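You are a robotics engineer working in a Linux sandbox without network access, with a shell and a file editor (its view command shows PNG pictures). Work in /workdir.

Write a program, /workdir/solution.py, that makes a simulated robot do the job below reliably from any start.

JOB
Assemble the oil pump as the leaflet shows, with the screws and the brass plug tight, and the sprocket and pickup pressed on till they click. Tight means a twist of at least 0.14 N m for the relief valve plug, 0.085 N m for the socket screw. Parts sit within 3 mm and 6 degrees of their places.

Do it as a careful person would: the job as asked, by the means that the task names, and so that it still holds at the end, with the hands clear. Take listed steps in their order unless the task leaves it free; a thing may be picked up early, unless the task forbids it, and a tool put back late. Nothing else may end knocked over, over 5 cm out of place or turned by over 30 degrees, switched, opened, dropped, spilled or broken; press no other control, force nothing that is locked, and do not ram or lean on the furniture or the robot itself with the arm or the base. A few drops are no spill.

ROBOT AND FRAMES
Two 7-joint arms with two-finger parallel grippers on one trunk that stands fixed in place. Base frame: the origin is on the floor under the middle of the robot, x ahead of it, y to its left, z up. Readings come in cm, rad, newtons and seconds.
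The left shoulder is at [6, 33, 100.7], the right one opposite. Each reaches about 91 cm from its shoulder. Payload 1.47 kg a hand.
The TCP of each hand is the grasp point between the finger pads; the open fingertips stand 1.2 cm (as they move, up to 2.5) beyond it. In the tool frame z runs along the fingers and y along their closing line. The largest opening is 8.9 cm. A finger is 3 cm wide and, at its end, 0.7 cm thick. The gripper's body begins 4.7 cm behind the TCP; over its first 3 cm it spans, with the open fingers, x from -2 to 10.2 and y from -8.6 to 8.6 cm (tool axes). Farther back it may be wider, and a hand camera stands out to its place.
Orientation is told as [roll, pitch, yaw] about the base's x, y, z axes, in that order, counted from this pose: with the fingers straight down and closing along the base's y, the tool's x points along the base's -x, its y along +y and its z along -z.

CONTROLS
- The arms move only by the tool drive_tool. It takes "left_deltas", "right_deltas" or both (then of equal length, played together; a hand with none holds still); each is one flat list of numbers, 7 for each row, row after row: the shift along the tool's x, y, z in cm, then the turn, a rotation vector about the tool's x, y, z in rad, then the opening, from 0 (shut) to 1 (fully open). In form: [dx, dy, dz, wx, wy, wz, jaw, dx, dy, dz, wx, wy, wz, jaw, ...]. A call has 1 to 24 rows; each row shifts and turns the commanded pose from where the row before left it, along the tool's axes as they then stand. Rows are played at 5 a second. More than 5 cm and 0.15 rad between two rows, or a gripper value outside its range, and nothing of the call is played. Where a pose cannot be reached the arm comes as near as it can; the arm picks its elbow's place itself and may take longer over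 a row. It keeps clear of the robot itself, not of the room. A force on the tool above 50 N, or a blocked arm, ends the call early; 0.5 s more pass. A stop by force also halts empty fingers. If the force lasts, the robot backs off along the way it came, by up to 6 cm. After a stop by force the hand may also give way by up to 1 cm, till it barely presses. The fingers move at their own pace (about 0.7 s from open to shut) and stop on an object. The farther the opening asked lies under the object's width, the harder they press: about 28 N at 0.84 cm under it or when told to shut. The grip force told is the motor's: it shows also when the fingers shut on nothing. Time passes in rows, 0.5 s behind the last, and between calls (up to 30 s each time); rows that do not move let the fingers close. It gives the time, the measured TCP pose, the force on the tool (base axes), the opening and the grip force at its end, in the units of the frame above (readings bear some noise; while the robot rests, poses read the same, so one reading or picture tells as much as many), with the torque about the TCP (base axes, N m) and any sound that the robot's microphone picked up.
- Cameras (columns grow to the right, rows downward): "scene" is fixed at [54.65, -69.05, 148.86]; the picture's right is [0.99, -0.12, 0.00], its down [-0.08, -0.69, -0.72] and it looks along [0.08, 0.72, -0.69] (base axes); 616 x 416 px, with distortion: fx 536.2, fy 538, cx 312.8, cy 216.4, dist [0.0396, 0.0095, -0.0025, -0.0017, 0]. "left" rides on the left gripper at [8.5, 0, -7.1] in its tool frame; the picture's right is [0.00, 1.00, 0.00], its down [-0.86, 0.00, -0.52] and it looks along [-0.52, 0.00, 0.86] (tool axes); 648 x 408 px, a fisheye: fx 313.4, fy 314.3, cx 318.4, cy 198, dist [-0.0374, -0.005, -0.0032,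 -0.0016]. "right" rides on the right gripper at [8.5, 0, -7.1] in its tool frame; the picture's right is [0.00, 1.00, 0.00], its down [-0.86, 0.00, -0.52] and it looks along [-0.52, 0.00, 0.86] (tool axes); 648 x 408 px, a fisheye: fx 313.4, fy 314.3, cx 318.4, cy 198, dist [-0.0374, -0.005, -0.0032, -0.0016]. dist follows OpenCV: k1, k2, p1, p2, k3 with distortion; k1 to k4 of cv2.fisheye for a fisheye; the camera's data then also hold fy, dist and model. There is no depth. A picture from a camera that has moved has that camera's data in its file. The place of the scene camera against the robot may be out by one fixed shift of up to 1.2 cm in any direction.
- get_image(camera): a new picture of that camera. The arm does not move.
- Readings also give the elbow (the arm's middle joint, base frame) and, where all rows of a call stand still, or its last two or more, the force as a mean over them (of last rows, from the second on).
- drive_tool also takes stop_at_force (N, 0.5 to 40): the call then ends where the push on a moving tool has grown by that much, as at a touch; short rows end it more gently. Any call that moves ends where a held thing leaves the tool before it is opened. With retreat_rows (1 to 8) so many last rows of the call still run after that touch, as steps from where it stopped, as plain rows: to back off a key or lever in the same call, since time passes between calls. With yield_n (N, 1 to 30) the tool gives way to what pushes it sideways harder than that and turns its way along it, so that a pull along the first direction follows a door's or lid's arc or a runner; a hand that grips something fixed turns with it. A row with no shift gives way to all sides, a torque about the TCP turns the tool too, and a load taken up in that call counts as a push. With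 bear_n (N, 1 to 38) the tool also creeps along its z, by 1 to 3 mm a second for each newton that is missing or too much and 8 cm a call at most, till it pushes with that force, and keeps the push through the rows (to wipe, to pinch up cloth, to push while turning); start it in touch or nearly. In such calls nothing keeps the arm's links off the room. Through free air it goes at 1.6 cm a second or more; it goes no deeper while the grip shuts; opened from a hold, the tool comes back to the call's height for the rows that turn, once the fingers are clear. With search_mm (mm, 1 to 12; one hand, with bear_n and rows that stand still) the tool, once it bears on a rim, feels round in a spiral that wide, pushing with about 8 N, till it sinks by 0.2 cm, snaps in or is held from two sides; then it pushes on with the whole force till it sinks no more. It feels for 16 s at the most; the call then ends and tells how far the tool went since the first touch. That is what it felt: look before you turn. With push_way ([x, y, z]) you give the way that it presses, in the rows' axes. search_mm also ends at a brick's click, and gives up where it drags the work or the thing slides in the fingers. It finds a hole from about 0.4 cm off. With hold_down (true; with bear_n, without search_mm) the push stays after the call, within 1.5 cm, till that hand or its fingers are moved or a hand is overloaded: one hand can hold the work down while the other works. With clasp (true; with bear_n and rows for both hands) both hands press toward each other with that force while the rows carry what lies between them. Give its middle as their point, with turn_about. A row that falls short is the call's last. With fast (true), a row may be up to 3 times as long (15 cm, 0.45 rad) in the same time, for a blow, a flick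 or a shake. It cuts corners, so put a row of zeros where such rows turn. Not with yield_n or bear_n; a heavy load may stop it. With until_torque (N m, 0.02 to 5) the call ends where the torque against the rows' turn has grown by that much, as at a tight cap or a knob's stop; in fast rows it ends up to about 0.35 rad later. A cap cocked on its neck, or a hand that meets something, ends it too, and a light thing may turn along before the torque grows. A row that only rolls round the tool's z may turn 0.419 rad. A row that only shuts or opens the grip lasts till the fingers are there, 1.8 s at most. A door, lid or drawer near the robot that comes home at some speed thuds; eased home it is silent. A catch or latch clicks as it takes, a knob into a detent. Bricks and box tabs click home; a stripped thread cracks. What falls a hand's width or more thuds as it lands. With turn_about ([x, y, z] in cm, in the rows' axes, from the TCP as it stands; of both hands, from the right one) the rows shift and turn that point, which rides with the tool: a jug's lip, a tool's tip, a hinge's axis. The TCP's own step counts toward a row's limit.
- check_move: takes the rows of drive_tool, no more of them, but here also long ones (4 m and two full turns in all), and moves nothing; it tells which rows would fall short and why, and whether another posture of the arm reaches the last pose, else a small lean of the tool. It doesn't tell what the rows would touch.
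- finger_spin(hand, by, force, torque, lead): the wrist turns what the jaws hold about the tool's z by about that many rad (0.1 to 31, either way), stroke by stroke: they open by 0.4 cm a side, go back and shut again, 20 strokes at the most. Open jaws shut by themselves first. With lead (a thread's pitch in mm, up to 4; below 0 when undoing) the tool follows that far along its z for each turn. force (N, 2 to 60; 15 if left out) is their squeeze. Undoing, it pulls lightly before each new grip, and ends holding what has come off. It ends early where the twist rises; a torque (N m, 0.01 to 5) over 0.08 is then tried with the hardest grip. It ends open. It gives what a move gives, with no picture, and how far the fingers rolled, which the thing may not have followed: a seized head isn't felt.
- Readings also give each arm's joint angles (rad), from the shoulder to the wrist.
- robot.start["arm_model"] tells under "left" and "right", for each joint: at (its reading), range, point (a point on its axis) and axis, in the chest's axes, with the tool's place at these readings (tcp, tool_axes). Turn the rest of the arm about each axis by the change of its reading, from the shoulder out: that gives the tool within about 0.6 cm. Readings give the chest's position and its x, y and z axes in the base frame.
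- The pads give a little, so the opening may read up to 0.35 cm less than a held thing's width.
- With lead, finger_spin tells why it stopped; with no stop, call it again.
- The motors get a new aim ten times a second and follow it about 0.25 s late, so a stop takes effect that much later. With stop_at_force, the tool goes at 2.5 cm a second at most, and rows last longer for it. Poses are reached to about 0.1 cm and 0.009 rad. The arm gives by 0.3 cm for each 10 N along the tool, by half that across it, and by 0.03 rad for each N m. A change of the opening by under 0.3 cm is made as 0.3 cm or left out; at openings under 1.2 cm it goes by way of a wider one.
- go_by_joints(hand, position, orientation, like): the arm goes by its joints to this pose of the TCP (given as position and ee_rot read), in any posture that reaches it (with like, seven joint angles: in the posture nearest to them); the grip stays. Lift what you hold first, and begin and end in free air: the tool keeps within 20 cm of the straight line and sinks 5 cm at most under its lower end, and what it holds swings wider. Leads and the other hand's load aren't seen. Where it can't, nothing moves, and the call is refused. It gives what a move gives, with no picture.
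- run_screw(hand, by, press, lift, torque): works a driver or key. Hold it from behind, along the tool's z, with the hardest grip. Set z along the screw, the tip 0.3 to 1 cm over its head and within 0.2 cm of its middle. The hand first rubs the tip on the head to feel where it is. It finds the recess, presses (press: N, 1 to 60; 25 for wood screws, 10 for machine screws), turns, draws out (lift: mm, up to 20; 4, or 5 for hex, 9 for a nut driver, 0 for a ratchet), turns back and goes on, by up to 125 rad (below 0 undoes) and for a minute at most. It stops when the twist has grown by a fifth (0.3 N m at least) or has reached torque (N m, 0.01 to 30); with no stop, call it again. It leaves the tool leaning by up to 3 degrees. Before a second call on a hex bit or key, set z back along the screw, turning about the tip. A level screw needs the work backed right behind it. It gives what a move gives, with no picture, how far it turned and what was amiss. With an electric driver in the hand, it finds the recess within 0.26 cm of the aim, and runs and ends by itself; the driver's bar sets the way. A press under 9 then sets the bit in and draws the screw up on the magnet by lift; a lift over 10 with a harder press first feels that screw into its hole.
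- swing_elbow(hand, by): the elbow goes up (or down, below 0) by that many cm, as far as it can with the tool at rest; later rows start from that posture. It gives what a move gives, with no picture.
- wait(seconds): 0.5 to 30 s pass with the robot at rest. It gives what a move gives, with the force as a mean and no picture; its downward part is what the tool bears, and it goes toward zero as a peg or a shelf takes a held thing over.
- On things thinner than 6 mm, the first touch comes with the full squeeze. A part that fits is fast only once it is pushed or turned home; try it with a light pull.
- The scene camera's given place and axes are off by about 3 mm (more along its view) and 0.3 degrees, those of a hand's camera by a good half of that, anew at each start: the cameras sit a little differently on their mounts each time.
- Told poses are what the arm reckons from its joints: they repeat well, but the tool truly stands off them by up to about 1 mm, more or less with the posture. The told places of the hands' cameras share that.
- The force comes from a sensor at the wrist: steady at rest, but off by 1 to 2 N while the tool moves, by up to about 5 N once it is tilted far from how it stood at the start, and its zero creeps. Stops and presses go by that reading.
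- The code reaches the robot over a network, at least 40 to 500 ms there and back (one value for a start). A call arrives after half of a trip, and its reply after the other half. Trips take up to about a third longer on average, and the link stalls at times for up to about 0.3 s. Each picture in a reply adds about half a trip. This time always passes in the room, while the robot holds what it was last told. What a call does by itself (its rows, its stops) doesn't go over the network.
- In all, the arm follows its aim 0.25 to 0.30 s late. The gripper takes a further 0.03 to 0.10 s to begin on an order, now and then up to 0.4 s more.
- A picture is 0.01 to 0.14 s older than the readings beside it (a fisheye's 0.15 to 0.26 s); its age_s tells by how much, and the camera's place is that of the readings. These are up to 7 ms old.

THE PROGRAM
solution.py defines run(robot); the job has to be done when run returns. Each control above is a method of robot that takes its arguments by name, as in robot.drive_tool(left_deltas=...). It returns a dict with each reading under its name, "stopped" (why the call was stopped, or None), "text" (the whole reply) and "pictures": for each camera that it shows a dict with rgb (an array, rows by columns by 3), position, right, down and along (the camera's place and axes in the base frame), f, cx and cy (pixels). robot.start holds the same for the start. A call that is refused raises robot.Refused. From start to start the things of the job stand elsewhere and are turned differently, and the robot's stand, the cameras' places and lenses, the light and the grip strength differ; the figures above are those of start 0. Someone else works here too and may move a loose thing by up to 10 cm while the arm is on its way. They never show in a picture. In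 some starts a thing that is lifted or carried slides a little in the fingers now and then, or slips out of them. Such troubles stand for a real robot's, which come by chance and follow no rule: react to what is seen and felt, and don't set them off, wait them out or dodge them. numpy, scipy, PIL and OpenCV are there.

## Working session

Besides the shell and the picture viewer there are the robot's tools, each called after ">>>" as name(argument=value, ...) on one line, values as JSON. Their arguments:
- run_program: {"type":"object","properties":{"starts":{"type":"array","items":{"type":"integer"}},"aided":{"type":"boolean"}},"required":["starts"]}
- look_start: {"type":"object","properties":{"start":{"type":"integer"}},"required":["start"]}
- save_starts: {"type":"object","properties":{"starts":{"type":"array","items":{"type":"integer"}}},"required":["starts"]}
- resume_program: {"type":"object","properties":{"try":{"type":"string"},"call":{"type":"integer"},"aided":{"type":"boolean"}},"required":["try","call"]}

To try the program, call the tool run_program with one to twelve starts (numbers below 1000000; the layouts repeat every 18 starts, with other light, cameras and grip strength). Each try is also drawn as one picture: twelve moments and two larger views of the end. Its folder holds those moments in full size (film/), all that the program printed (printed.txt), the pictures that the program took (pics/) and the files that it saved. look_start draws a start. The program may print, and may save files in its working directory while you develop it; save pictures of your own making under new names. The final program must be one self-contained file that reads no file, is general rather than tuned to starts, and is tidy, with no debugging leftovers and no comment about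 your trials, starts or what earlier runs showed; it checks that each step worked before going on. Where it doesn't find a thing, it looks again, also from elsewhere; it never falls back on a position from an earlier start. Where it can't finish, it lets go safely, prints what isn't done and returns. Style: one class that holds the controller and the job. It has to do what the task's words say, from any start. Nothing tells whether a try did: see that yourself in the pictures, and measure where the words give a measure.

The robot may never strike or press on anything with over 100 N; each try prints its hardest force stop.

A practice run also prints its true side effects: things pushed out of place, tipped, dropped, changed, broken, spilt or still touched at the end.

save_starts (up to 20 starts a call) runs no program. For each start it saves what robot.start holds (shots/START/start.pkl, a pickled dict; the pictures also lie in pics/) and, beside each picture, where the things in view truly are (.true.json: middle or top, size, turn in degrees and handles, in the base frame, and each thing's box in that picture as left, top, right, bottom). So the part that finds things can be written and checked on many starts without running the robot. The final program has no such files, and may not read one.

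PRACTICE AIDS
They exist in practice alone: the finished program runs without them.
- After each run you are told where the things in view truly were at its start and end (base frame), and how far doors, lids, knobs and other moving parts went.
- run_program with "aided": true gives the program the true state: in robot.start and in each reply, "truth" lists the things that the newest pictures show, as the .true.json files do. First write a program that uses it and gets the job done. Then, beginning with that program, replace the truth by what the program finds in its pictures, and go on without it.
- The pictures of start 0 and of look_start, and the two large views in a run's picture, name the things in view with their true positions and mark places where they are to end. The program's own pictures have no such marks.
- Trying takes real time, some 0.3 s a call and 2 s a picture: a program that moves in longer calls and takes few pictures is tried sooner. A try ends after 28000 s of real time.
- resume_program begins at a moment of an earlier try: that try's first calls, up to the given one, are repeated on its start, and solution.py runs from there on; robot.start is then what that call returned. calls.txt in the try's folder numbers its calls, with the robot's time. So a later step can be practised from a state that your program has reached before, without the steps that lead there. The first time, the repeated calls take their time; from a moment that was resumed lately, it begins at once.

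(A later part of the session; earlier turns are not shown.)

```bash
cd /workdir/dev && sed -n 840,1250p p3_job.py
```

```text
    def put_back(self, hand):
        """Stands the held part in its rack or flat on the bench, or else lays it down to be gripped in a better way."""
        name, opening = self.held[hand].name, self.width(hand) + 0.8
        if name in LOOSE:
            return self.set_aside(hand)
        rack, way = RACK_OF[name], self.way_home(hand, self.held[hand], opening)
        if not way:
            return self.lay_down(hand, opening)
        if name == "key":
            self.travel(hand, poise(hand, self.held[hand], self.gauge_place(2.5), self.where[rack][3] + way[0]))
            self.gauge_key(hand)
        self.last_place = self.home_place(name)
        self.insert(hand, self.home(name), tallness(rack), way[1], way[0], min(way[1] - 0.25, 0.6 * way[1], 1.2), rack)
        self.let_go(hand, opening, tallness(name) / 3 + 2.5)
        if way[1] > 0.5:
            self.restock(name)

    def recover(self, name):
        """Finds a part that got away, and handles it till it stands in its rack or lies flat on the bench. One that is
        not to be seen may have dropped into the hole that it was over; the step that needs it will feel for it there."""
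        part = self.find_stray(name)
        if not part:
            hole, self.last_hole = self.last_hole, None
            if hole and name in TOPS and np.linalg.norm((self.last_place - at(self.where["housing"], hole))[:2]) < 2.5:
                return self.fitted.append((name, hole, TOPS[name] - tallness(name)))
            return self.restock(name) if name in RACK_OF else self.survey([name])
        if self.at_home(part):
            return self.restock(name)
        upright = abs(part.axes[2, 2]) if name in REVERSIBLE else part.axes[2, 2]
        if name in LOOSE and upright > 0.995 and (skin(name) @ part.axes[2]).min() + part.origin[2] < BENCH_GUESS + 0.5:
            self.where[name] = np.r_[part.origin[:2], BENCH_GUESS, np.arctan2(part.axes[1, 0], part.axes[0, 0])]
            return self.spot(nearer_hand(part.origin), name)
        first = nearer_hand(self.home_place(name) if name in RACK_OF else part.origin)
        for hand in (first, other(first)):
            plan = self.plan_pick(hand, part)
            if plan:
                self.pick(hand, part, plan)
                return self.put_back(hand) if plan.proper else self.lay_down(hand, plan.opening)
        raise RuntimeError(f"the {name} lies where no hand gets at it")

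    def lift_hands(self):
        """Takes both hands up out of the work; a hand that has no part opens first."""
        self.call("wait", seconds=0.5)
        for hand in ("right", "left"):
            if self.held[hand]:
                self.shift(hand, 3.5 * UP, 0.4)
            elif self.pose(hand)[0][2] < BENCH_GUESS + 15:
                self.let_go(hand, self.opening[hand] or min(self.width(hand) + 1.5, FULL_OPEN), 5.0)

    def empty_hands(self):
        for hand in SIDE:
            if self.held[hand]:
                try:
                    self.put_back(hand)
                except RuntimeError:
                    if self.held[hand]:
                        self.shift(hand, 2.0 * UP, 0.4)
                        self.lay_down(hand, self.width(hand) + 0.8)

    def withdraw(self):
        self.lift_hands()
        self.empty_hands()
        for hand in SIDE:
            self.rest(hand)

    def regroup(self):
        """Brings the bench and the arms back into a known state after a step has gone wrong."""
        self.lift_hands()
        self.wake()
        if self.work_place is None:
            return self.where.clear()
        self.survey([name for name in ("housing", *RACKS) if name not in self.where])
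        self.spot(nearer_hand(self.where["housing"]), "housing", anew=True)
        for name in LOOSE:
            if name in self.where:
                self.glance(nearer_hand(self.where[name]), name)
        self.empty_hands()
        self.wake()
        for _ in range(6):
            for name in self.strays():
                self.recover(name)
                self.wake()
        if self.strays():
            raise RuntimeError(f"the {self.strays()[0]} does not get back to its place")
        self.clear_lane()

    # ---------------------------------------------------------------- fitting

    def height(self, hand, local, thing="housing"):
        return self.point(hand, local)[2] - self.where[thing][2]

    def insert(self, hand, hole, mouth, depth, turn=0.0, lodged=None, thing="housing"):
        """Lowers the held part's foot by depth from the height mouth into a hole of a thing, or onto a shaft.
        Where it does not go in by lodged, it is lifted and tried again a little to the side."""
        held, lodged = self.held[hand], depth / 2 if lodged is None else lodged

        def target(z, tries=0):
            pose = self.where[thing]
            aside = 0.085 * np.sqrt(tries) * heading(2.4 * tries)
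            return poise(hand, held, at(pose, hole + aside, z), pose[3] + turn)

        def entered():
            return mouth - self.height(hand, held.foot, thing)

        self.last_hole = hole if thing == "housing" else None
        for count in (5, 20):
            if thing == "housing":
                self.approach(hand, thing, lambda: target(max(mouth, DECK) + 1.0), fitting=True)
            else:
                self.travel(hand, target(mouth + 1.0))
            floor = self.where[thing][2] + mouth - depth + 0.1
            for tries in range(count):
                self.shift(hand, target(mouth + 0.3, tries).goal - self.point(hand, held.foot), 0.4, stop_at_force=8)
                self.settle(hand, target(mouth + 0.3, tries).goal, held.foot)
                self.shift(hand, (entered() - depth) * UP, 0.15, stop_at_force=4)
                if entered() < lodged:
                    self.press(hand, held.foot, 9 if thing == "housing" else 4, floor, wiggle=0.14)
                if entered() >= lodged:
                    if entered() < depth - 0.2 and thing == "housing":
                        self.press(hand, held.foot, 14, floor)
                    return
                self.shift(hand, (entered() + 0.3) * UP, 0.3)
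            if count < 10 and abs(held.axes[2, 2]) > 0.9:
                self.gauge(hand)
        raise RuntimeError(f"the {held.name} does not go into its place")

    def leave(self, hand, hole, opening):
        """Lets go of the part that has been fitted."""
        held = self.held[hand]
        dragged = (self.point(hand, held.foot) - at(self.where["housing"], hole))[:2]
        if np.linalg.norm(dragged) > 0.3:
            self.where["housing"] = self.where["housing"] + np.append(dragged, [0, 0])
        self.fitted.append((held.name, hole, TOPS[held.name] - tallness(held.name)))
        self.last_hole = None
        self.shift(hand, 0.1 * UP)
        self.let_go(hand, opening)

    def push_home(self, hand, hole, top, limit, across=0.0, thing="housing"):
        """Pushes on a fitted part with the shut fingertips; gives how far its top stands above the height top."""
        def target():
            pose = self.where[thing]
            return aim(at(pose, hole, top + 1.6), in_range(hand, pose, pose[3]), local=local)

        local = np.array([across, 0, fingertip(0)])
        if np.linalg.norm(self.point(hand, local) - target().goal) > 9:
            self.opening[hand] = FULL_OPEN
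            self.approach(hand, thing, lambda: raised(target(), 4.0 if thing == "housing" else 0))
        self.opening[hand] = 0
        self.travel(hand, target())
        if not self.shift(hand, -2.1 * UP, 0.15, stop_at_force=4) and limit:
            self.press(hand, local, limit, self.where[thing][2] + top - 0.4)
        excess = self.height(hand, local, thing) - top
        self.shift(hand, 2.0 * UP)
        return excess

    def check_seat(self, hand, excess):
        """Takes the part that was fitted last for not fitted if it stands off its seat; one that is stuck too
        high is gripped again."""
        if abs(excess) < 0.3:
            return
        name, hole, z = self.fitted.pop()
        pose, (axis, height, width) = self.where["housing"], GRIPS[name]
        self.last_place = origin = at(pose, hole, z + excess)
        if excess > 0:
            target = aim(at(np.append(origin, pose[3]), axis, height), in_range(hand, pose, pose[3]), local=[0, 0, fingertip(width)])
            self.set_opening(hand, width + 0.9)
            self.descend(hand, target)
            self.grip(hand, name, origin, spin(pose[3]), target.goal, width)
            self.shift(hand, 1.0 * UP, 0.2)
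        raise RuntimeError(f"the {name} stands {excess:+.1f} cm off its seat")

    def set_up(self):
        middle = (self.where["pin rack"] + self.where["screw rack"]) / 2
        self.work_place = np.array([middle[0] - 1.5, middle[1] + 1.35, middle[2], -PI / 2])
        self.bring_housing("right")
        for hand in ("right", "left"):
            self.calibrate(hand)

    def fit_spindle(self):
        if not self.has("spindle"):
            self.take_racked("left", "spindle", -PI / 2, -1.0)
            self.insert("left", IDLER_AXIS, FLOOR, 0.8)
            self.leave("left", IDLER_AXIS, 1.55)
        self.check_seat("left", self.push_home("left", IDLER_AXIS, TOPS["spindle"], 0, -1.0))

    def fit_idler(self):
        hand = "left"
        if not self.has("idler gear"):
            hand = self.fetch("idler gear")
            self.insert(hand, IDLER_AXIS, DECK, 1.1)
            self.leave(hand, IDLER_AXIS, 4.6)
        self.check_seat(hand, self.push_home(hand, IDLER_AXIS, DECK, 6, -1.0))

    def fit_drive_gear(self):
        if not self.has("drive gear"):
            self.take_racked("left", "drive gear", -PI / 2)
            self.shift("left", 1.0 * UP)
            self.inspect("left", gear_teeth((0, 0), 3.0), [0.15, 0.03, 0.03, 0.2, 0, 0],
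                         [[0, 0, 0, turn, 0, 0] for turn in (0, TOOTH_PITCH / 3, -TOOTH_PITCH / 3)])
            self.insert("left", DRIVE_AXIS, DECK - 0.8, 2.1, TOOTH_PITCH / 2, lodged=1.7)
            self.leave("left", DRIVE_AXIS, 2.2)
        self.check_seat("left", self.push_home("left", DRIVE_AXIS, SHAFT_TOP, 12))

    def fit_dowel(self, hole):
        across = -0.85 if hole[0] > 0 else 0.0
        if not self.has("dowel", hole):
            self.take_racked("left", "dowel", -PI / 2, across)
            self.insert("left", hole, DECK, 0.8, lodged=0.22)
            self.leave("left", hole, 1.4)
        self.check_seat("left", self.push_home("left", hole, TOPS["dowel"], 42, 1.3 * across))

    def fit_in_tower(self, name, depth):
        if not self.has(name):
            self.take_racked("left", name, -PI / 2)
            self.insert("left", TOWER_AXIS, TOWER_TOP, depth)
            self.leave("left", TOWER_AXIS, 1.9)
        if self.push_home("left", TOWER_AXIS, TOWER_TOP, 8) > 0.3:
            raise RuntimeError(f"the {name} is stuck in the tower's mouth")

    def fit_plug(self):
        def over_plug(z):
            pose = self.where["housing"]
            return aim(at(pose, TOWER_AXIS, PLUG_TOP + z), outward("right", pose), local=[0, 0, fingertip(2.4)])

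        self.hold_housing()
        if self.has("plug"):
            self.opening["right"] = 4.0
            self.approach("right", "housing", lambda: over_plug(2.5))
            self.descend("right", over_plug(-0.9))
        else:
            self.take_racked("right", "plug", -2 * PI / 3)
            self.insert("right", TOWER_AXIS, TOWER_TOP, 0.1, -PI / 2, lodged=-0.7)
            self.fitted.append(("plug", TOWER_AXIS, PLUG_TOP - 2.1))
            self.held["right"] = None
        for _ in range(3):
            self.call("finger_spin", hand="right", by=22, force=15, torque=0.06, lead=2.0)
            if self.state["stopped"]:
                break
        self.set_opening("right", 0)
        tight = self.width("right") > 2.0 and self.twist("right", np.zeros(3), PLUG_TWIST)
        self.let_go("right", 3.6)
        self.rest("right")
        self.let_go("left", FULL_OPEN, 7.0)
        excess = self.push_home("left", TOWER_AXIS, PLUG_TOP, 0)
        if not tight and abs(excess) > 0.4:
            self.check_seat("left", excess)
        if not tight or abs(excess) > 0.3:
            raise RuntimeError("the plug is not tight on its seat")

    def lower_cover(self, hand):
        def target(back, z):
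            pose = self.where["housing"]
            return poise(hand, held, at(pose, (-back, 0), z), pose[3])

        held, self.last_hole = self.held[hand], (0, 0)
        for _ in range(3):
            self.approach(hand, "housing", lambda: target(9.0, SHAFT_TOP + 0.9), fitting=True)
            self.inspect(hand, OUTLINES["cover"], [0.3, 0.1, 0.2, 0.1, 0.02, 0.05])
            self.follow(hand, [target(0, SHAFT_TOP + 0.9), target(0, SHAFT_TOP + 0.3)], 2.0, stop_at_force=15)
            bore = held.foot + held.axes @ np.append(DRIVE_AXIS, 0)
            self.settle(hand, at(self.where["housing"], DRIVE_AXIS, SHAFT_TOP + 0.3), bore)
            for _ in range(4):
                self.shift(hand, (DECK - self.height(hand, bore)) * UP, 0.15, stop_at_force=4)
                if self.height(hand, bore) > DECK + 0.15:
                    self.press(hand, bore, 10, self.where["housing"][2] + DECK + 0.1)
            if self.height(hand, bore) < DECK + 0.6:
                self.leave(hand, (0, 0), 3.2)
                return self.shift(hand, 2.0 * UP)
            self.shift(hand, (SHAFT_TOP + 0.9 - self.height(hand, bore)) * UP, 0.3)
        raise RuntimeError("the cover does not go over the shaft and the dowels")

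    def fit_cover(self):
        hand = "left"
        if not self.has("cover"):
            hand = self.fetch("cover")
            self.lower_cover(hand)
        if abs(self.push_home(hand, (1.7, 1.0), DECK + LID, 20)) > 0.3:
            raise RuntimeError("the cover does not lie flat on the housing")

    def set_screw(self, hole):
        if not self.has("screw", hole):
            self.take_racked("right", "screw", PI, -0.8 * np.sign(hole[1]))
            self.insert("right", hole, DECK + LID, 0.85, -PI / 2)
            self.leave("right", hole, 1.5)
        self.check_seat("right", self.push_home("right", hole, SCREW_TOP, 0, -0.8 * np.sign(hole[0])))

    def run_down(self, hole, aside):
        """Drives a screw home with the key for as long as each stroke takes it deeper; tells whether it got tight.
        The tip is first set on a little aside. Turning about the screw's axis then centres the key in the fingers."""
        hand, held, depths = "right", self.held["right"], [np.inf]
        axis = held.foot * UP

        def target():
            place = at(self.where["housing"], hole + aside, SCREW_TOP + 0.8)
            return aim(place, outward(hand, place) + 2.4, local=held.foot)

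        def turn(local, spot, angles):
            rows = np.outer(angles, [0, 0, 0, 0, 0, 1.0])
            rows[0, :3] = (at(self.where["housing"], spot) - self.point(hand, local)) * [1, 1, 0] @ self.pose(hand)[1]
            return self.drive(hand, rows, turn_about=list(local), bear_n=4, until_torque=0.06)

        self.approach(hand, "housing", target, fitting=True)
        self.roll(hand, [(-KEY_STROKE / 2 - self.wrist(hand)) / 4] * 4, held.foot)
        self.settle(hand, target().goal, held.foot)
        while True:
            free = (turn(held.foot, hole + aside, [0] * 5 + [0.15] * 8 + [0])
                    and turn(axis, hole, [0] + [(KEY_STROKE - 1.2) / 10] * 10))
            depths.append(self.height(hand, axis))
            tight = not free and 0 < depths[-1] - DECK - LID < 0.5 and self.twist(hand, held.foot, SCREW_TWIST)
            self.shift(hand, (1.1 + max(DECK + LID - depths[-1], 0)) * UP, 0.4)
            if tight or not DECK + LID + 0.08 < depths[-1] < depths[-2] - 0.03:
                return tight
            held.foot, aside = axis, np.zeros(2)
            sixths = min(5, round((self.wrist(hand) + KEY_STROKE / 2) / (PI / 3)))
            self.roll(hand, [-PI / 9] * 3 * sixths + [0], axis)

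    def tighten_screw(self, hole):
        for tries in range(12):
            if not self.held["right"]:
                self.take_racked("right", "key", -PI / 2)
            self.gauge_key("right")
            if np.linalg.norm(self.held["right"].foot - [0, 0, GRIPS["key"][1] + fingertip(GRIPS["key"][2])]) > 0.8:
                self.put_back("right")
            elif self.run_down(hole, 0.09 * np.sqrt(tries % 6) * heading(2.4 * tries)):
                return
        raise RuntimeError("the screw does not get tight")

    def return_key(self):
        if self.held["right"]:
            self.put_back("right")
        if self.stock["key"] and abs(self.push_home("right", (0, 0), HOLE_FLOOR["key block"] + tallness("key"), 0,
                                                    thing="key block")) > 0.4:
            self.stock["key"].pop()
        if not self.stock["key"]:
            raise RuntimeError("the key is not in its block")

    def snap_home(self, hand, name, hole):
        """Presses a part on till it has clicked."""
        for _ in range(2):
            if self.snaps or self.push_home(hand, hole, TOPS[name], 46) > 0.5:
                break
        if not self.snaps:
            self.check_seat(hand, self.push_home(hand, hole, TOPS[name], 0) - 0.2)
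            raise RuntimeError(f"the {name} has not clicked home")

    def fit_sprocket(self):
        hand = "right"
        if not self.has("sprocket"):
            hand, self.snaps = self.fetch("sprocket"), 0
            self.insert(hand, DRIVE_AXIS, SHAFT_TOP, 1.05, -PI / 2)
            self.leave(hand, DRIVE_AXIS, 3.2)
        self.snap_home(hand, "sprocket", DRIVE_AXIS)

    def fit_pickup(self):
        if not self.has("pickup"):
            self.take_racked("right", "pickup", PI)
            self.snaps = 0
            self.insert("right", PICKUP_AXIS, DECK + 1.6, 1.15, -PI / 2)
            self.leave("right", PICKUP_AXIS, 4.3)
        self.snap_home("right", "pickup", PICKUP_AXIS)

    def wake(self):
        """Unwinds each empty arm into the posture from which the whole bench is in easy reach."""
        for hand in ("right", "left"):
            if not self.held[hand]:
                if self.pose(hand)[0][2] < 95:
                    self.rest(hand)
                self.call("go_by_joints", hand=hand, position=[45.0, 28.0 * SIDE[hand], 100.0], orientation=[0.0, 0.0, PI],
                          like=REST_JOINTS)

    def steps(self):
        return [("ready the arms", self.wake), ("find the parts", self.survey), ("set up the housing", self.set_up),
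                ("fit the spindle", self.fit_spindle), ("fit the idler gear", self.fit_idler),
                ("fit the drive gear", self.fit_drive_gear),
                *[(f"fit dowel {k + 1}", partial(self.fit_dowel, hole)) for k, hole in enumerate(DOWEL_HOLES)],
                ("fit the plunger", partial(self.fit_in_tower, "plunger", 0.95)),
                ("fit the spring", partial(self.fit_in_tower, "spring", 1.1)),
                ("screw in the plug", self.fit_plug), ("fit the cover", self.fit_cover),
                *[(f"set screw {k + 1}", partial(self.set_screw, hole)) for k, hole in enumerate(SCREW_HOLES)],
                *[(f"tighten screw {k + 1}", partial(self.tighten_screw, hole)) for k, hole in enumerate(SCREW_HOLES)],
                ("put the key back", self.return_key),
                ("press on the sprocket", self.fit_sprocket), ("press in the pickup", self.fit_pickup),
                ("take the hands clear", self.withdraw)]

    def attempt(self, title, step):
        """Does a step, and after a mishap puts things in order and does it again; tells whether it is done."""
        for tries in range(6):
            try:
                if tries:
                    self.regroup()
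                step()
                return True
            except (RuntimeError, self.robot.Refused) as mishap:
                print(f"{title}: {mishap}")
        return False

    def work(self):
        steps = self.steps()
        while steps and self.attempt(*steps[0]):
            steps.pop(0)
        if not steps:
            return print("The pump is assembled.")
        try:
            self.withdraw()
        except (RuntimeError, self.robot.Refused) as mishap:
            print(f"letting go: {mishap}")
        print("Not done: " + "; ".join(title for title, _ in steps))


def run(robot):
    PumpAssembly(robot).work()
```

```bash
cd /workdir/dev && cat p1_geom.py p2b_fallen.py
```

```text
"""Assembles the gear oil pump of the leaflet with two arms and their hand cameras.

Lengths are in cm, angles in rad, forces in N. Each thing has a frame on its vertical axis;
a pose is (x, y, z, yaw) of that frame.
"""
from functools import partial
from itertools import islice, product
from types import SimpleNamespace

import cv2
import numpy as np
from scipy.optimize import least_squares
from scipy.spatial.transform import Rotation

PI = np.pi
UP = np.array([0.0, 0.0, 1.0])

# The robot.
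SIDE = {"left": 1, "right": -1}
FULL_OPEN = 8.89
MAX_STRETCH, FULL_STRETCH = 63.3, 63.6
WRIST_RANGE = 2.95
PITCHES = np.radians([0, 18, -18, 30, -30, 45, 60, 72])
REST_JOINTS = [0.28, -0.28, -0.13, 2.23, -0.04, 1.19, 0.16]
BENCH_GUESS, BENCH_EDGE = 74.0, 48.0

# The pump, in the housing's frame: x points at the relief valve tower, z counts from the bench.
FLOOR, DECK, TOWER_TOP, LID = 1.2, 3.4, 5.3, 0.8
SHAFT_TOP, PLUG_TOP, SCREW_TOP = 7.4, 6.75, 5.4
TOPS = {"spindle": 3.3, "idler gear": DECK, "drive gear": SHAFT_TOP, "dowel": 4.8, "plunger": 2.3, "spring": 4.5,
        "plug": PLUG_TOP, "cover": 6.1, "screw": SCREW_TOP, "sprocket": 7.8, "pickup": 10.0}
IDLER_AXIS, DRIVE_AXIS, TOWER_AXIS = (1.62, 0.0), (-1.62, 0.0), (6.6, 0.0)
PICKUP_AXIS = (1.42, -2.1)
DOWEL_HOLES = [(4.4, 0.0), (-4.4, 0.0)]
SCREW_HOLES = [(4.3, 2.5), (-4.3, -2.5), (-4.3, 2.5), (4.3, -2.5)]
TOOTH_PITCH = 2 * PI / 10
PLUG_TWIST, SCREW_TWIST = 0.22, 0.15
KEY_STROKE = 5 * PI / 3

# The racks and the key's block, each in its own frame.
HOLE_FLOOR = {"pin rack": 0.7, "screw rack": 0.7, "key block": 0.5}
PIN_RACK = {"spindle": [(-2.5, -4.0)], "dowel": [(-2.5, 0.5), (-2.5, 4.5)], "drive gear": [(2.5, -4.0)],
            "spring": [(2.5, 0.5)], "plunger": [(2.5, 4.5)]}
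SCREW_RACK = {"screw": [(-2.6, 5.4), (-2.6, 1.8), (-2.6, -1.8), (-2.6, -5.4)], "plug": [(2.4, 4.8)],
              "pickup": [(2.4, -0.4)]}
RACKS = {"pin rack": PIN_RACK, "screw rack": SCREW_RACK, "key block": {"key": [(0.0, 0.0)]}}
RACK_OF = {part: rack for rack, layout in RACKS.items() for part in layout}
LOOSE, WHEELS = ("idler gear", "cover", "sprocket"), ("idler gear", "sprocket")
REVERSIBLE = ("spindle", "dowel", "plunger", "spring", "idler gear")

# The shape of each thing, as upright boxes with round corners: (middle, half sides, rounding, bottom, top).
SHAPES = {
    "housing": [((0, 0), (4.7, 2.9), 0.5, 0, DECK), (TOWER_AXIS, (0, 0), 1.3, 0, TOWER_TOP)],
    "cover": [((0, 0), (4.7, 2.9), 0.5, 0, LID), (DRIVE_AXIS, (0, 0), 1.2, 0, 2.7), (PICKUP_AXIS, (0, 0), 1.0, 0, 1.6)],
    "pin rack": [((0, 0), (4.8, 6.8), 0, 0, 1.5)],
    "screw rack": [((0, 0), (4.8, 7.3), 0, 0, 1.5)],
    "key block": [((0, 0), (2.5, 2.5), 0, 0, 4.0)],
    "key": [((0, 0), (0, 0), 0.23, 0, 8.8), ((0, 0), (0, 2.8), 0.8, 8.8, 10.4)],
    **{name: [((0, 0), (0, 0), *step) for step in steps] for name, steps in {
        "spindle": [(0.6, 0, 3.0)], "dowel": [(0.4, 0, 2.4)], "plunger": [(0.6, 0, 1.8)], "spring": [(0.6, 0, 2.2)],
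        "idler gear": [(1.92, 0, 2.2)], "drive gear": [(0.6, 0, 7.0), (1.92, 0.8, 3.0)],
        "sprocket": [(1.85, 0, 0.4), (1.15, 0, 1.6)], "screw": [(0.25, 0, 1.7), (0.5, 1.7, 2.2)],
        "plug": [(0.6, 0, 0.7), (1.39, 0.7, 2.1)], "pickup": [(0.6, 0, 4.9), (1.2, 4.9, 5.6), (1.7, 5.6, 6.4)]}.items()}}

# How each part is gripped: the axis in its frame, the fingertips' height there, and the width between the pads.
GRIPS = {"spindle": ((0, 0), 2.3, 1.2), "dowel": ((0, 0), 1.5, 0.8), "plunger": ((0, 0), 1.1, 1.2),
         "spring": ((0, 0), 1.3, 1.2), "drive gear": ((0, 0), 5.0, 1.2), "plug": ((0, 0), 1.0, 2.4),
         "screw": ((0, 0), 1.65, 0.95), "pickup": ((0, 0), 5.65, 3.4), "key": ((0, 0), 7.3, 1.6),
         "idler gear": ((0, 0), 1.3, 3.7), "sprocket": ((0, 0), 0.6, 2.3), "cover": (DRIVE_AXIS, 1.1, 2.4)}


def tallness(name):
    return max(top for *_, top in SHAPES[name])


def unit(v):
    return v / np.linalg.norm(v, axis=-1, keepdims=True)


def wrap(angle, period=2 * PI):
    return (angle + period / 2) % period - period / 2


def heading(angle):
    return np.stack([np.cos(angle), np.sin(angle)], -1)


def spin(yaw):
    c, s = np.cos(yaw), np.sin(yaw)
    return np.array([[c, -s, 0], [s, c, 0], [0, 0, 1]])


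def at(pose, xy, z=0.0):
    """The place of a point that is given in a thing's frame."""
    return pose[:3] + spin(pose[3]) @ np.array([xy[0], xy[1], z])


def attitude(yaw, lean=(0, 0)):
    """The axes of a tool that points down, turned by yaw and then leant towards the vector lean."""
    return Rotation.from_rotvec([lean[1], -lean[0], 0]).as_matrix() @ spin(yaw) @ np.diag([-1.0, 1.0, -1.0])


def fingertip(width):
    """How far the fingertips stand beyond the TCP at this opening."""
    return np.sqrt(5.5 ** 2 - (width / 2 - 0.9) ** 2) - 3.0


# An outline is an array of edge points. Each row holds the place, the edge's direction, its
# outward normal, and the sign of the change in brightness along that normal (0: any change).

def outline(xy, normals, z, sign):
    n = len(xy)
    normals = np.c_[normals, np.zeros(n)]
    return np.c_[xy, np.full(n, z), np.cross(UP, normals), normals, np.full(n, sign)]


def ring(centre, radius, z, count, sign=0, start=0.0, sweep=2 * PI):
    out = heading(start + (np.arange(count) + 0.5) / count * sweep)
    return outline(np.add(centre, radius * out), out, z, sign)


def polygon(corners, z, gap, margin, sign=0, centre=(0, 0)):
    """The sides of a counterclockwise polygon without their ends."""
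    sides = []
    for a, b in zip(corners, np.roll(corners, -1, 0)):
        length, way = np.linalg.norm(b - a), unit(b - a)
        steps = np.linspace(margin, length - margin, max(2, round(length / gap)))
        sides.append(outline(centre + a + steps[:, None] * way, np.tile([way[1], -way[0]], (len(steps), 1)), z, sign))
    return np.vstack(sides)


def box(half_x, half_y, z, gap=0.6, sign=0):
    return polygon(np.array([[1, 1], [-1, 1], [-1, -1], [1, -1]]) * [half_x, half_y], z, gap, 0.6, sign)


def hexagon(centre, z):
    return polygon(1.386 * heading(np.arange(6) * PI / 3), z, 0.25, 0.2, centre=centre)


def teeth(centre, z, count, flank):
    """Both flanks of each tooth; flank lists (radius, half thickness) from the root outwards."""
    flank = np.array(flank)
    middle, way = (flank[1:] + flank[:-1]) / 2, unit(flank[1:] - flank[:-1])
    edges = []
    for k in range(count):
        turn = spin(2 * PI * k / count)[:2, :2]
        for mirror in ([1, 1], [1, -1]):
            edges.append(outline(centre + middle * mirror @ turn.T, way[:, ::-1] * [-1, 1] * mirror @ turn.T, z, 0))
    return np.vstack(edges)


def gear_teeth(centre, z):
    return teeth(centre, z, 10, [(1.3, 0.22), (1.48, 0.245), (1.66, 0.22), (1.84, 0.13)])


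def holes(centres, radius, z, count):
    return np.vstack([ring(centre, radius, z, count, 1) for centre in centres])


def plate(z):
    return np.vstack([box(5.21, 3.41, z), holes(SCREW_HOLES, 0.295, z, 10), holes(DOWEL_HOLES, 0.39, z, 12)])


def cover(z):
    return np.vstack([plate(z + LID), holes([DRIVE_AXIS], 0.6, z + 2.63, 14), holes([PICKUP_AXIS], 0.6, z + 1.53, 14)])


OUTLINES = {
    "housing": np.vstack([plate(DECK), ring(IDLER_AXIS, 1.947, DECK, 12, 1, -PI / 2, PI),
                          ring(DRIVE_AXIS, 1.947, DECK, 12, 1, PI / 2, PI), holes([TOWER_AXIS], 0.62, TOWER_TOP, 14),
                          ring(TOWER_AXIS, 1.29, TOWER_TOP, 16)]),
    "cover": cover(0.0),
    "idler gear": np.vstack([gear_teeth((0, 0), 2.2), ring((0, 0), 0.6, 2.2, 24, 1)]),
    "sprocket": np.vstack([teeth((0, 0), 0.42, 14, [(1.58, 0.19), (1.78, 0.07)]), ring((0, 0), 0.61, 1.5, 20, 1),
                           ring((0, 0), 1.11, 1.53, 14)]),
    **{name: np.vstack([box(*SHAPES[name][0][1], z, 0.35) for z in (0, tallness(name))]) for name in RACKS},
}

KEY_TIP = np.vstack([[[0, side * 0.215, z, 0, 0, 1, 0, side, 0, 0] for side in (1, -1) for z in np.linspace(0, 0.9, 7)],
                     ring((0, 0), 0.215, 0, 7, 0, PI - 0.7, 1.4)])

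# What stands in the racks at the start tells them from each other and shows which way they face.
CONTENTS = {
    "pin rack": np.vstack([ring(PIN_RACK["drive gear"][0], 1.75, 3.7, 20), holes(PIN_RACK["spring"], 0.58, 2.6, 16),
                           holes(PIN_RACK["plunger"], 0.58, 2.3, 16), ring(PIN_RACK["spindle"][0], 0.58, 3.6, 10)]
                          + [ring(centre, 0.4, 3.0, 8) for centre in PIN_RACK["dowel"]]),
    "screw rack": np.vstack([holes(SCREW_RACK["screw"], 0.5, 2.8, 12), hexagon(SCREW_RACK["plug"][0], 2.8),
                             ring(SCREW_RACK["pickup"][0], 1.66, 7.05, 24)]),
    "key block": box(0.8, 3.55, 10.3, 0.3),
}
SYMMETRY = {"idler gear": TOOTH_PITCH, "sprocket": 2 * PI / 14, "key block": PI}


# A part that has fallen is found by its silhouette against the wood. It is taken as a set of rods,
# and it may be turned in any way.

def rods(name):
    """The start, end and radius of each rod of a part, in its frame."""
    found = []
    for middle, half, rounding, bottom, top in SHAPES[name]:
        if any(half):
            radius, length = (top - bottom) / 2, half[1] + rounding
            side = half[0] + rounding - radius
            found += [(np.array([x, -length, top - radius]), np.array([x, length, top - radius]), radius)
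                      for x in np.linspace(-side, side, int(1.3 * side / radius) + 1)]
        else:
            found.append((np.append(middle, bottom), np.append(middle, top), rounding))
    return found


def skin(name):
    """Points all over a part, in its frame."""
    points = []
    for start, end, radius in rods(name):
        across = np.linalg.svd([end - start])[2][1:]
        points += [centre + radius * heading(np.arange(8) * PI / 4) @ across
                   for centre in np.linspace(start, end, int(np.linalg.norm(end - start) / 0.8) + 2)]
    return np.vstack(points)


def level_grid(centre, span, cell, z):
    steps = np.arange(-span, span + cell / 2, cell)
    return np.stack(np.meshgrid(centre[0] + steps, centre[1] + steps, [z], indexing="ij"), -1)[:, :, 0]


def strangers(view, name, blocks):
    """The view as a picture of 1 where the part's colour shows and -1 where it does not. It is 0 where the given
    blocks may hide the part or be taken for it, and on patches much too large to be the part."""
    light = np.log(view.image + 4)
    colour = light - light[..., 1:2] * np.float32([1, 0, 1])
    bench = np.vstack([level_grid((62, y), 12, 0.5, BENCH_GUESS) for y in (-14, 14)])
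    wood = sample(SimpleNamespace(image=colour), project(view, bench))[in_sight(view, bench)]
    red, bright, blue = np.moveaxis(colour - np.median(wood, 0), -1, 0)
    green, brass, orange = (-red - 0.39) / 0.06, (-blue - 1.3 * red - 0.28) / 0.06, (0.2 * bright - blue - 0.24) / 0.06
    steel = np.maximum((blue - 0.1 * bright - 0.17) / 0.06, (-bright - 1.25) / 0.2)
    shade = {"spring": green, "plug": brass, "plunger": brass, "key": np.maximum(orange, steel)}.get(name, steel)
    image, way = np.clip(shade, -1, 1).astype(np.float32), heading(np.arange(16) * PI / 8 + 0.1)
    vivid = np.maximum(image, 0) * (name in ("spring", "plug", "plunger"))
    for pose, half, rounding, bottom, top in blocks:
        corners = [at(pose, xy, z) for xy in np.sign(way) * half + way * (rounding + 0.15) for z in (bottom, top + 0.1)]
        cv2.fillConvexPoly(image, cv2.convexHull(np.rint(project(view, np.array(corners))).astype(np.int32)), 0)
    image = np.where(image == 0, vivid, image)
    area = np.sort(np.ptp(skin(name), axis=0))[1:].prod() * (view.focal[0] / (view.origin[2] - BENCH_GUESS - 2)) ** 2
    _, patches, measures, _ = cv2.connectedComponentsWithStats((image > 0.3).astype(np.uint8), connectivity=4)
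    large = (patches > 0) & (measures[patches, cv2.CC_STAT_AREA] > min(4 * area, 1.5 * area + 3000))
    image[(cv2.dilate(large.astype(np.uint8), np.ones((7, 7), np.uint8)) > 0) & (image > -0.5)] = 0
    return SimpleNamespace(**{**vars(view), "image": image})


def evidence(mask, grid):
    """What a picture of strangers shows on a grid of points, as far as the bench is behind them."""
    behind = mask.origin + (grid - mask.origin) * (mask.origin[2] - BENCH_GUESS) / (mask.origin[2] - grid[..., 2:])
    on_bench = ((behind[..., :2] > [BENCH_EDGE + 0.3, -35.0]) & (behind[..., :2] < [84.0, 33.0])).all(-1)
    return sample(mask, project(mask, grid)) * in_sight(mask, grid) * on_bench


def seeds(masks, name, centre, span, count):
    """The places at which the views agree best that the part is there."""
    grids = np.array([level_grid(centre, span, 0.2, BENCH_GUESS + height) for height in (0.5, 1.2, 2.0, 2.9, 4.0, 6.0)])
    blur = min(np.sort(np.ptp(skin(name), axis=0))[1] + 0.3, 3.0)
    votes = np.array([cv2.GaussianBlur(sum(evidence(mask, grid) for mask in masks), (0, 0), blur) for grid in grids])
    found = []
    while len(found) < count and votes.max() > 0.15 * len(masks):
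        found.append(grids[np.unravel_index(votes.argmax(), votes.shape)])
        votes[np.linalg.norm((grids - found[-1])[..., :2], axis=-1) < 1.8] = -9
    return found


def covered(eye, points, name, origins, turns, margin=0.0):
    """For each trial pose of a part, which of the points it hides from the eye."""
    ahead = unit(points.mean(0) - eye)
    axes = np.linalg.svd([ahead])[2][1:].T

    def flat(places):
        return ((places - eye) @ axes / ((places - eye) @ ahead)[:, None]).astype(np.float32)

    spots, hidden = flat(points).T, False
    for start, end, radius in rods(name):
        starts, ends = origins + turns.apply(start), origins + turns.apply(end)
        ray, a, b = (starts + ends) / 2 - eye, flat(starts), flat(ends)
        way, depth = unit(b - a + 1e-9), (ray @ ahead)[:, None].astype(np.float32)
        end_on = abs((unit(ends - starts) * unit(ray)).sum(1))[:, None].astype(np.float32)
        along, across = (abs(w @ spots - (w * (a + b) / 2).sum(1)[:, None]) for w in (way, way[:, ::-1] * np.float32([1, -1])))
        radius *= 0.92 if radius > 1.3 and name != "pickup" else 1.0
        beyond = np.maximum(along - np.linalg.norm(b - a, axis=1)[:, None] / 2 - margin / depth, 0) / (end_on + 0.02)
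        hidden = hidden | (beyond ** 2 + across ** 2 < ((radius + margin) / depth) ** 2)
    return hidden


def rested(surface, middles, turns, ground, step):
    """Trial poses, let down onto the ground and tipped over till they lie still. The points of surface count
    from the part's centre of mass; ground(points) gives the height of what lies below. Also tells which
    of the poses rest on one level."""
    tips = np.vstack([np.c_[heading(np.arange(6) * PI / 3), np.zeros(6)], np.zeros(3)])[::-1]
    for angle in step * np.array([1, 1, 0.6, 0.35, 0.2, 0.1]):
        trials = Rotation.from_rotvec(angle * tips).as_matrix()[:, None] @ turns
        outside = middles[:, None] + surface @ trials.swapaxes(-1, -2)
        rises = (ground(outside) - outside[..., 2]).max(-1) + 0.06 * angle * tips.any(1)[:, None]
        turns, middles = trials[rises.argmin(0), np.arange(len(middles))], middles + rises.min(0)[:, None] * UP
    outside = middles[:, None] + surface @ turns.swapaxes(-1, -2)
    below = np.ma.masked_where(outside[..., 2] > ground(outside) + 0.15, ground(outside))
    return middles, Rotation.from_matrix(turns), (below.max(1) - below.min(1)).filled(1) < 0.2


def silhouette_fit(masks, name, seed, ground):
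    """The resting pose near seed in which a part covers the most of its colour and the least wood, found by
    breeding trial poses."""
    surface, random = skin(name), np.random.default_rng(0)
    middle, size = np.average(surface, 0, np.hypot(surface[:, 0], surface[:, 1])), np.ptp(surface, axis=0).max()
    grid = level_grid(seed, 0.8 * size + 1.5, (size + 2.5) / 40, seed[2])
    points, patches = grid.reshape(-1, 3), [(mask.origin, evidence(mask, grid).ravel()) for mask in masks]
    middles = seed + random.normal(0, 0.2 * size, (1200, 3))
    turns = Rotation.concatenate([Rotation.identity(150), Rotation.random(1050, 0)])
    for spread in 0.8 ** np.arange(16):
        middles, turns, level = rested(surface - middle, middles, turns.as_matrix(), ground, 0.03 + 0.3 * spread)
        origins = middles - turns.apply(middle)
        score = sum(covered(eye, points, name, origins, turns).astype(np.float32) @ values for eye, values in patches)
        best = np.argsort(-score - 0.12 * abs(score) * level)[:int(8 + 70 * spread)]
        origin, turn, centre, parents = origins[best[:1]], turns[best[:1]], middles[best[0]], np.resize(best, 300)
        noise = random.normal(0, spread, (300, 6)) * (np.arange(300) >= len(best))[:, None]
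        middles, turns = middles[parents] + 0.12 * size * noise[:, :3], Rotation.from_rotvec(0.45 * noise[:, 3:]) * turns[parents]
    met, total = 0, 1e-6
    for eye, values in patches:
        inside, around = (covered(eye, points, name, origin, turn, margin)[0] for margin in (0, 0.6))
        met += np.maximum(values[inside], 0).sum()
        total += (0.3 + 0.7 * abs(values[inside])).sum() + np.maximum(values[around & ~inside], 0).sum()
    return SimpleNamespace(name=name, origin=origin[0], axes=turn[0].as_matrix(), middle=centre, merit=met / total)
```

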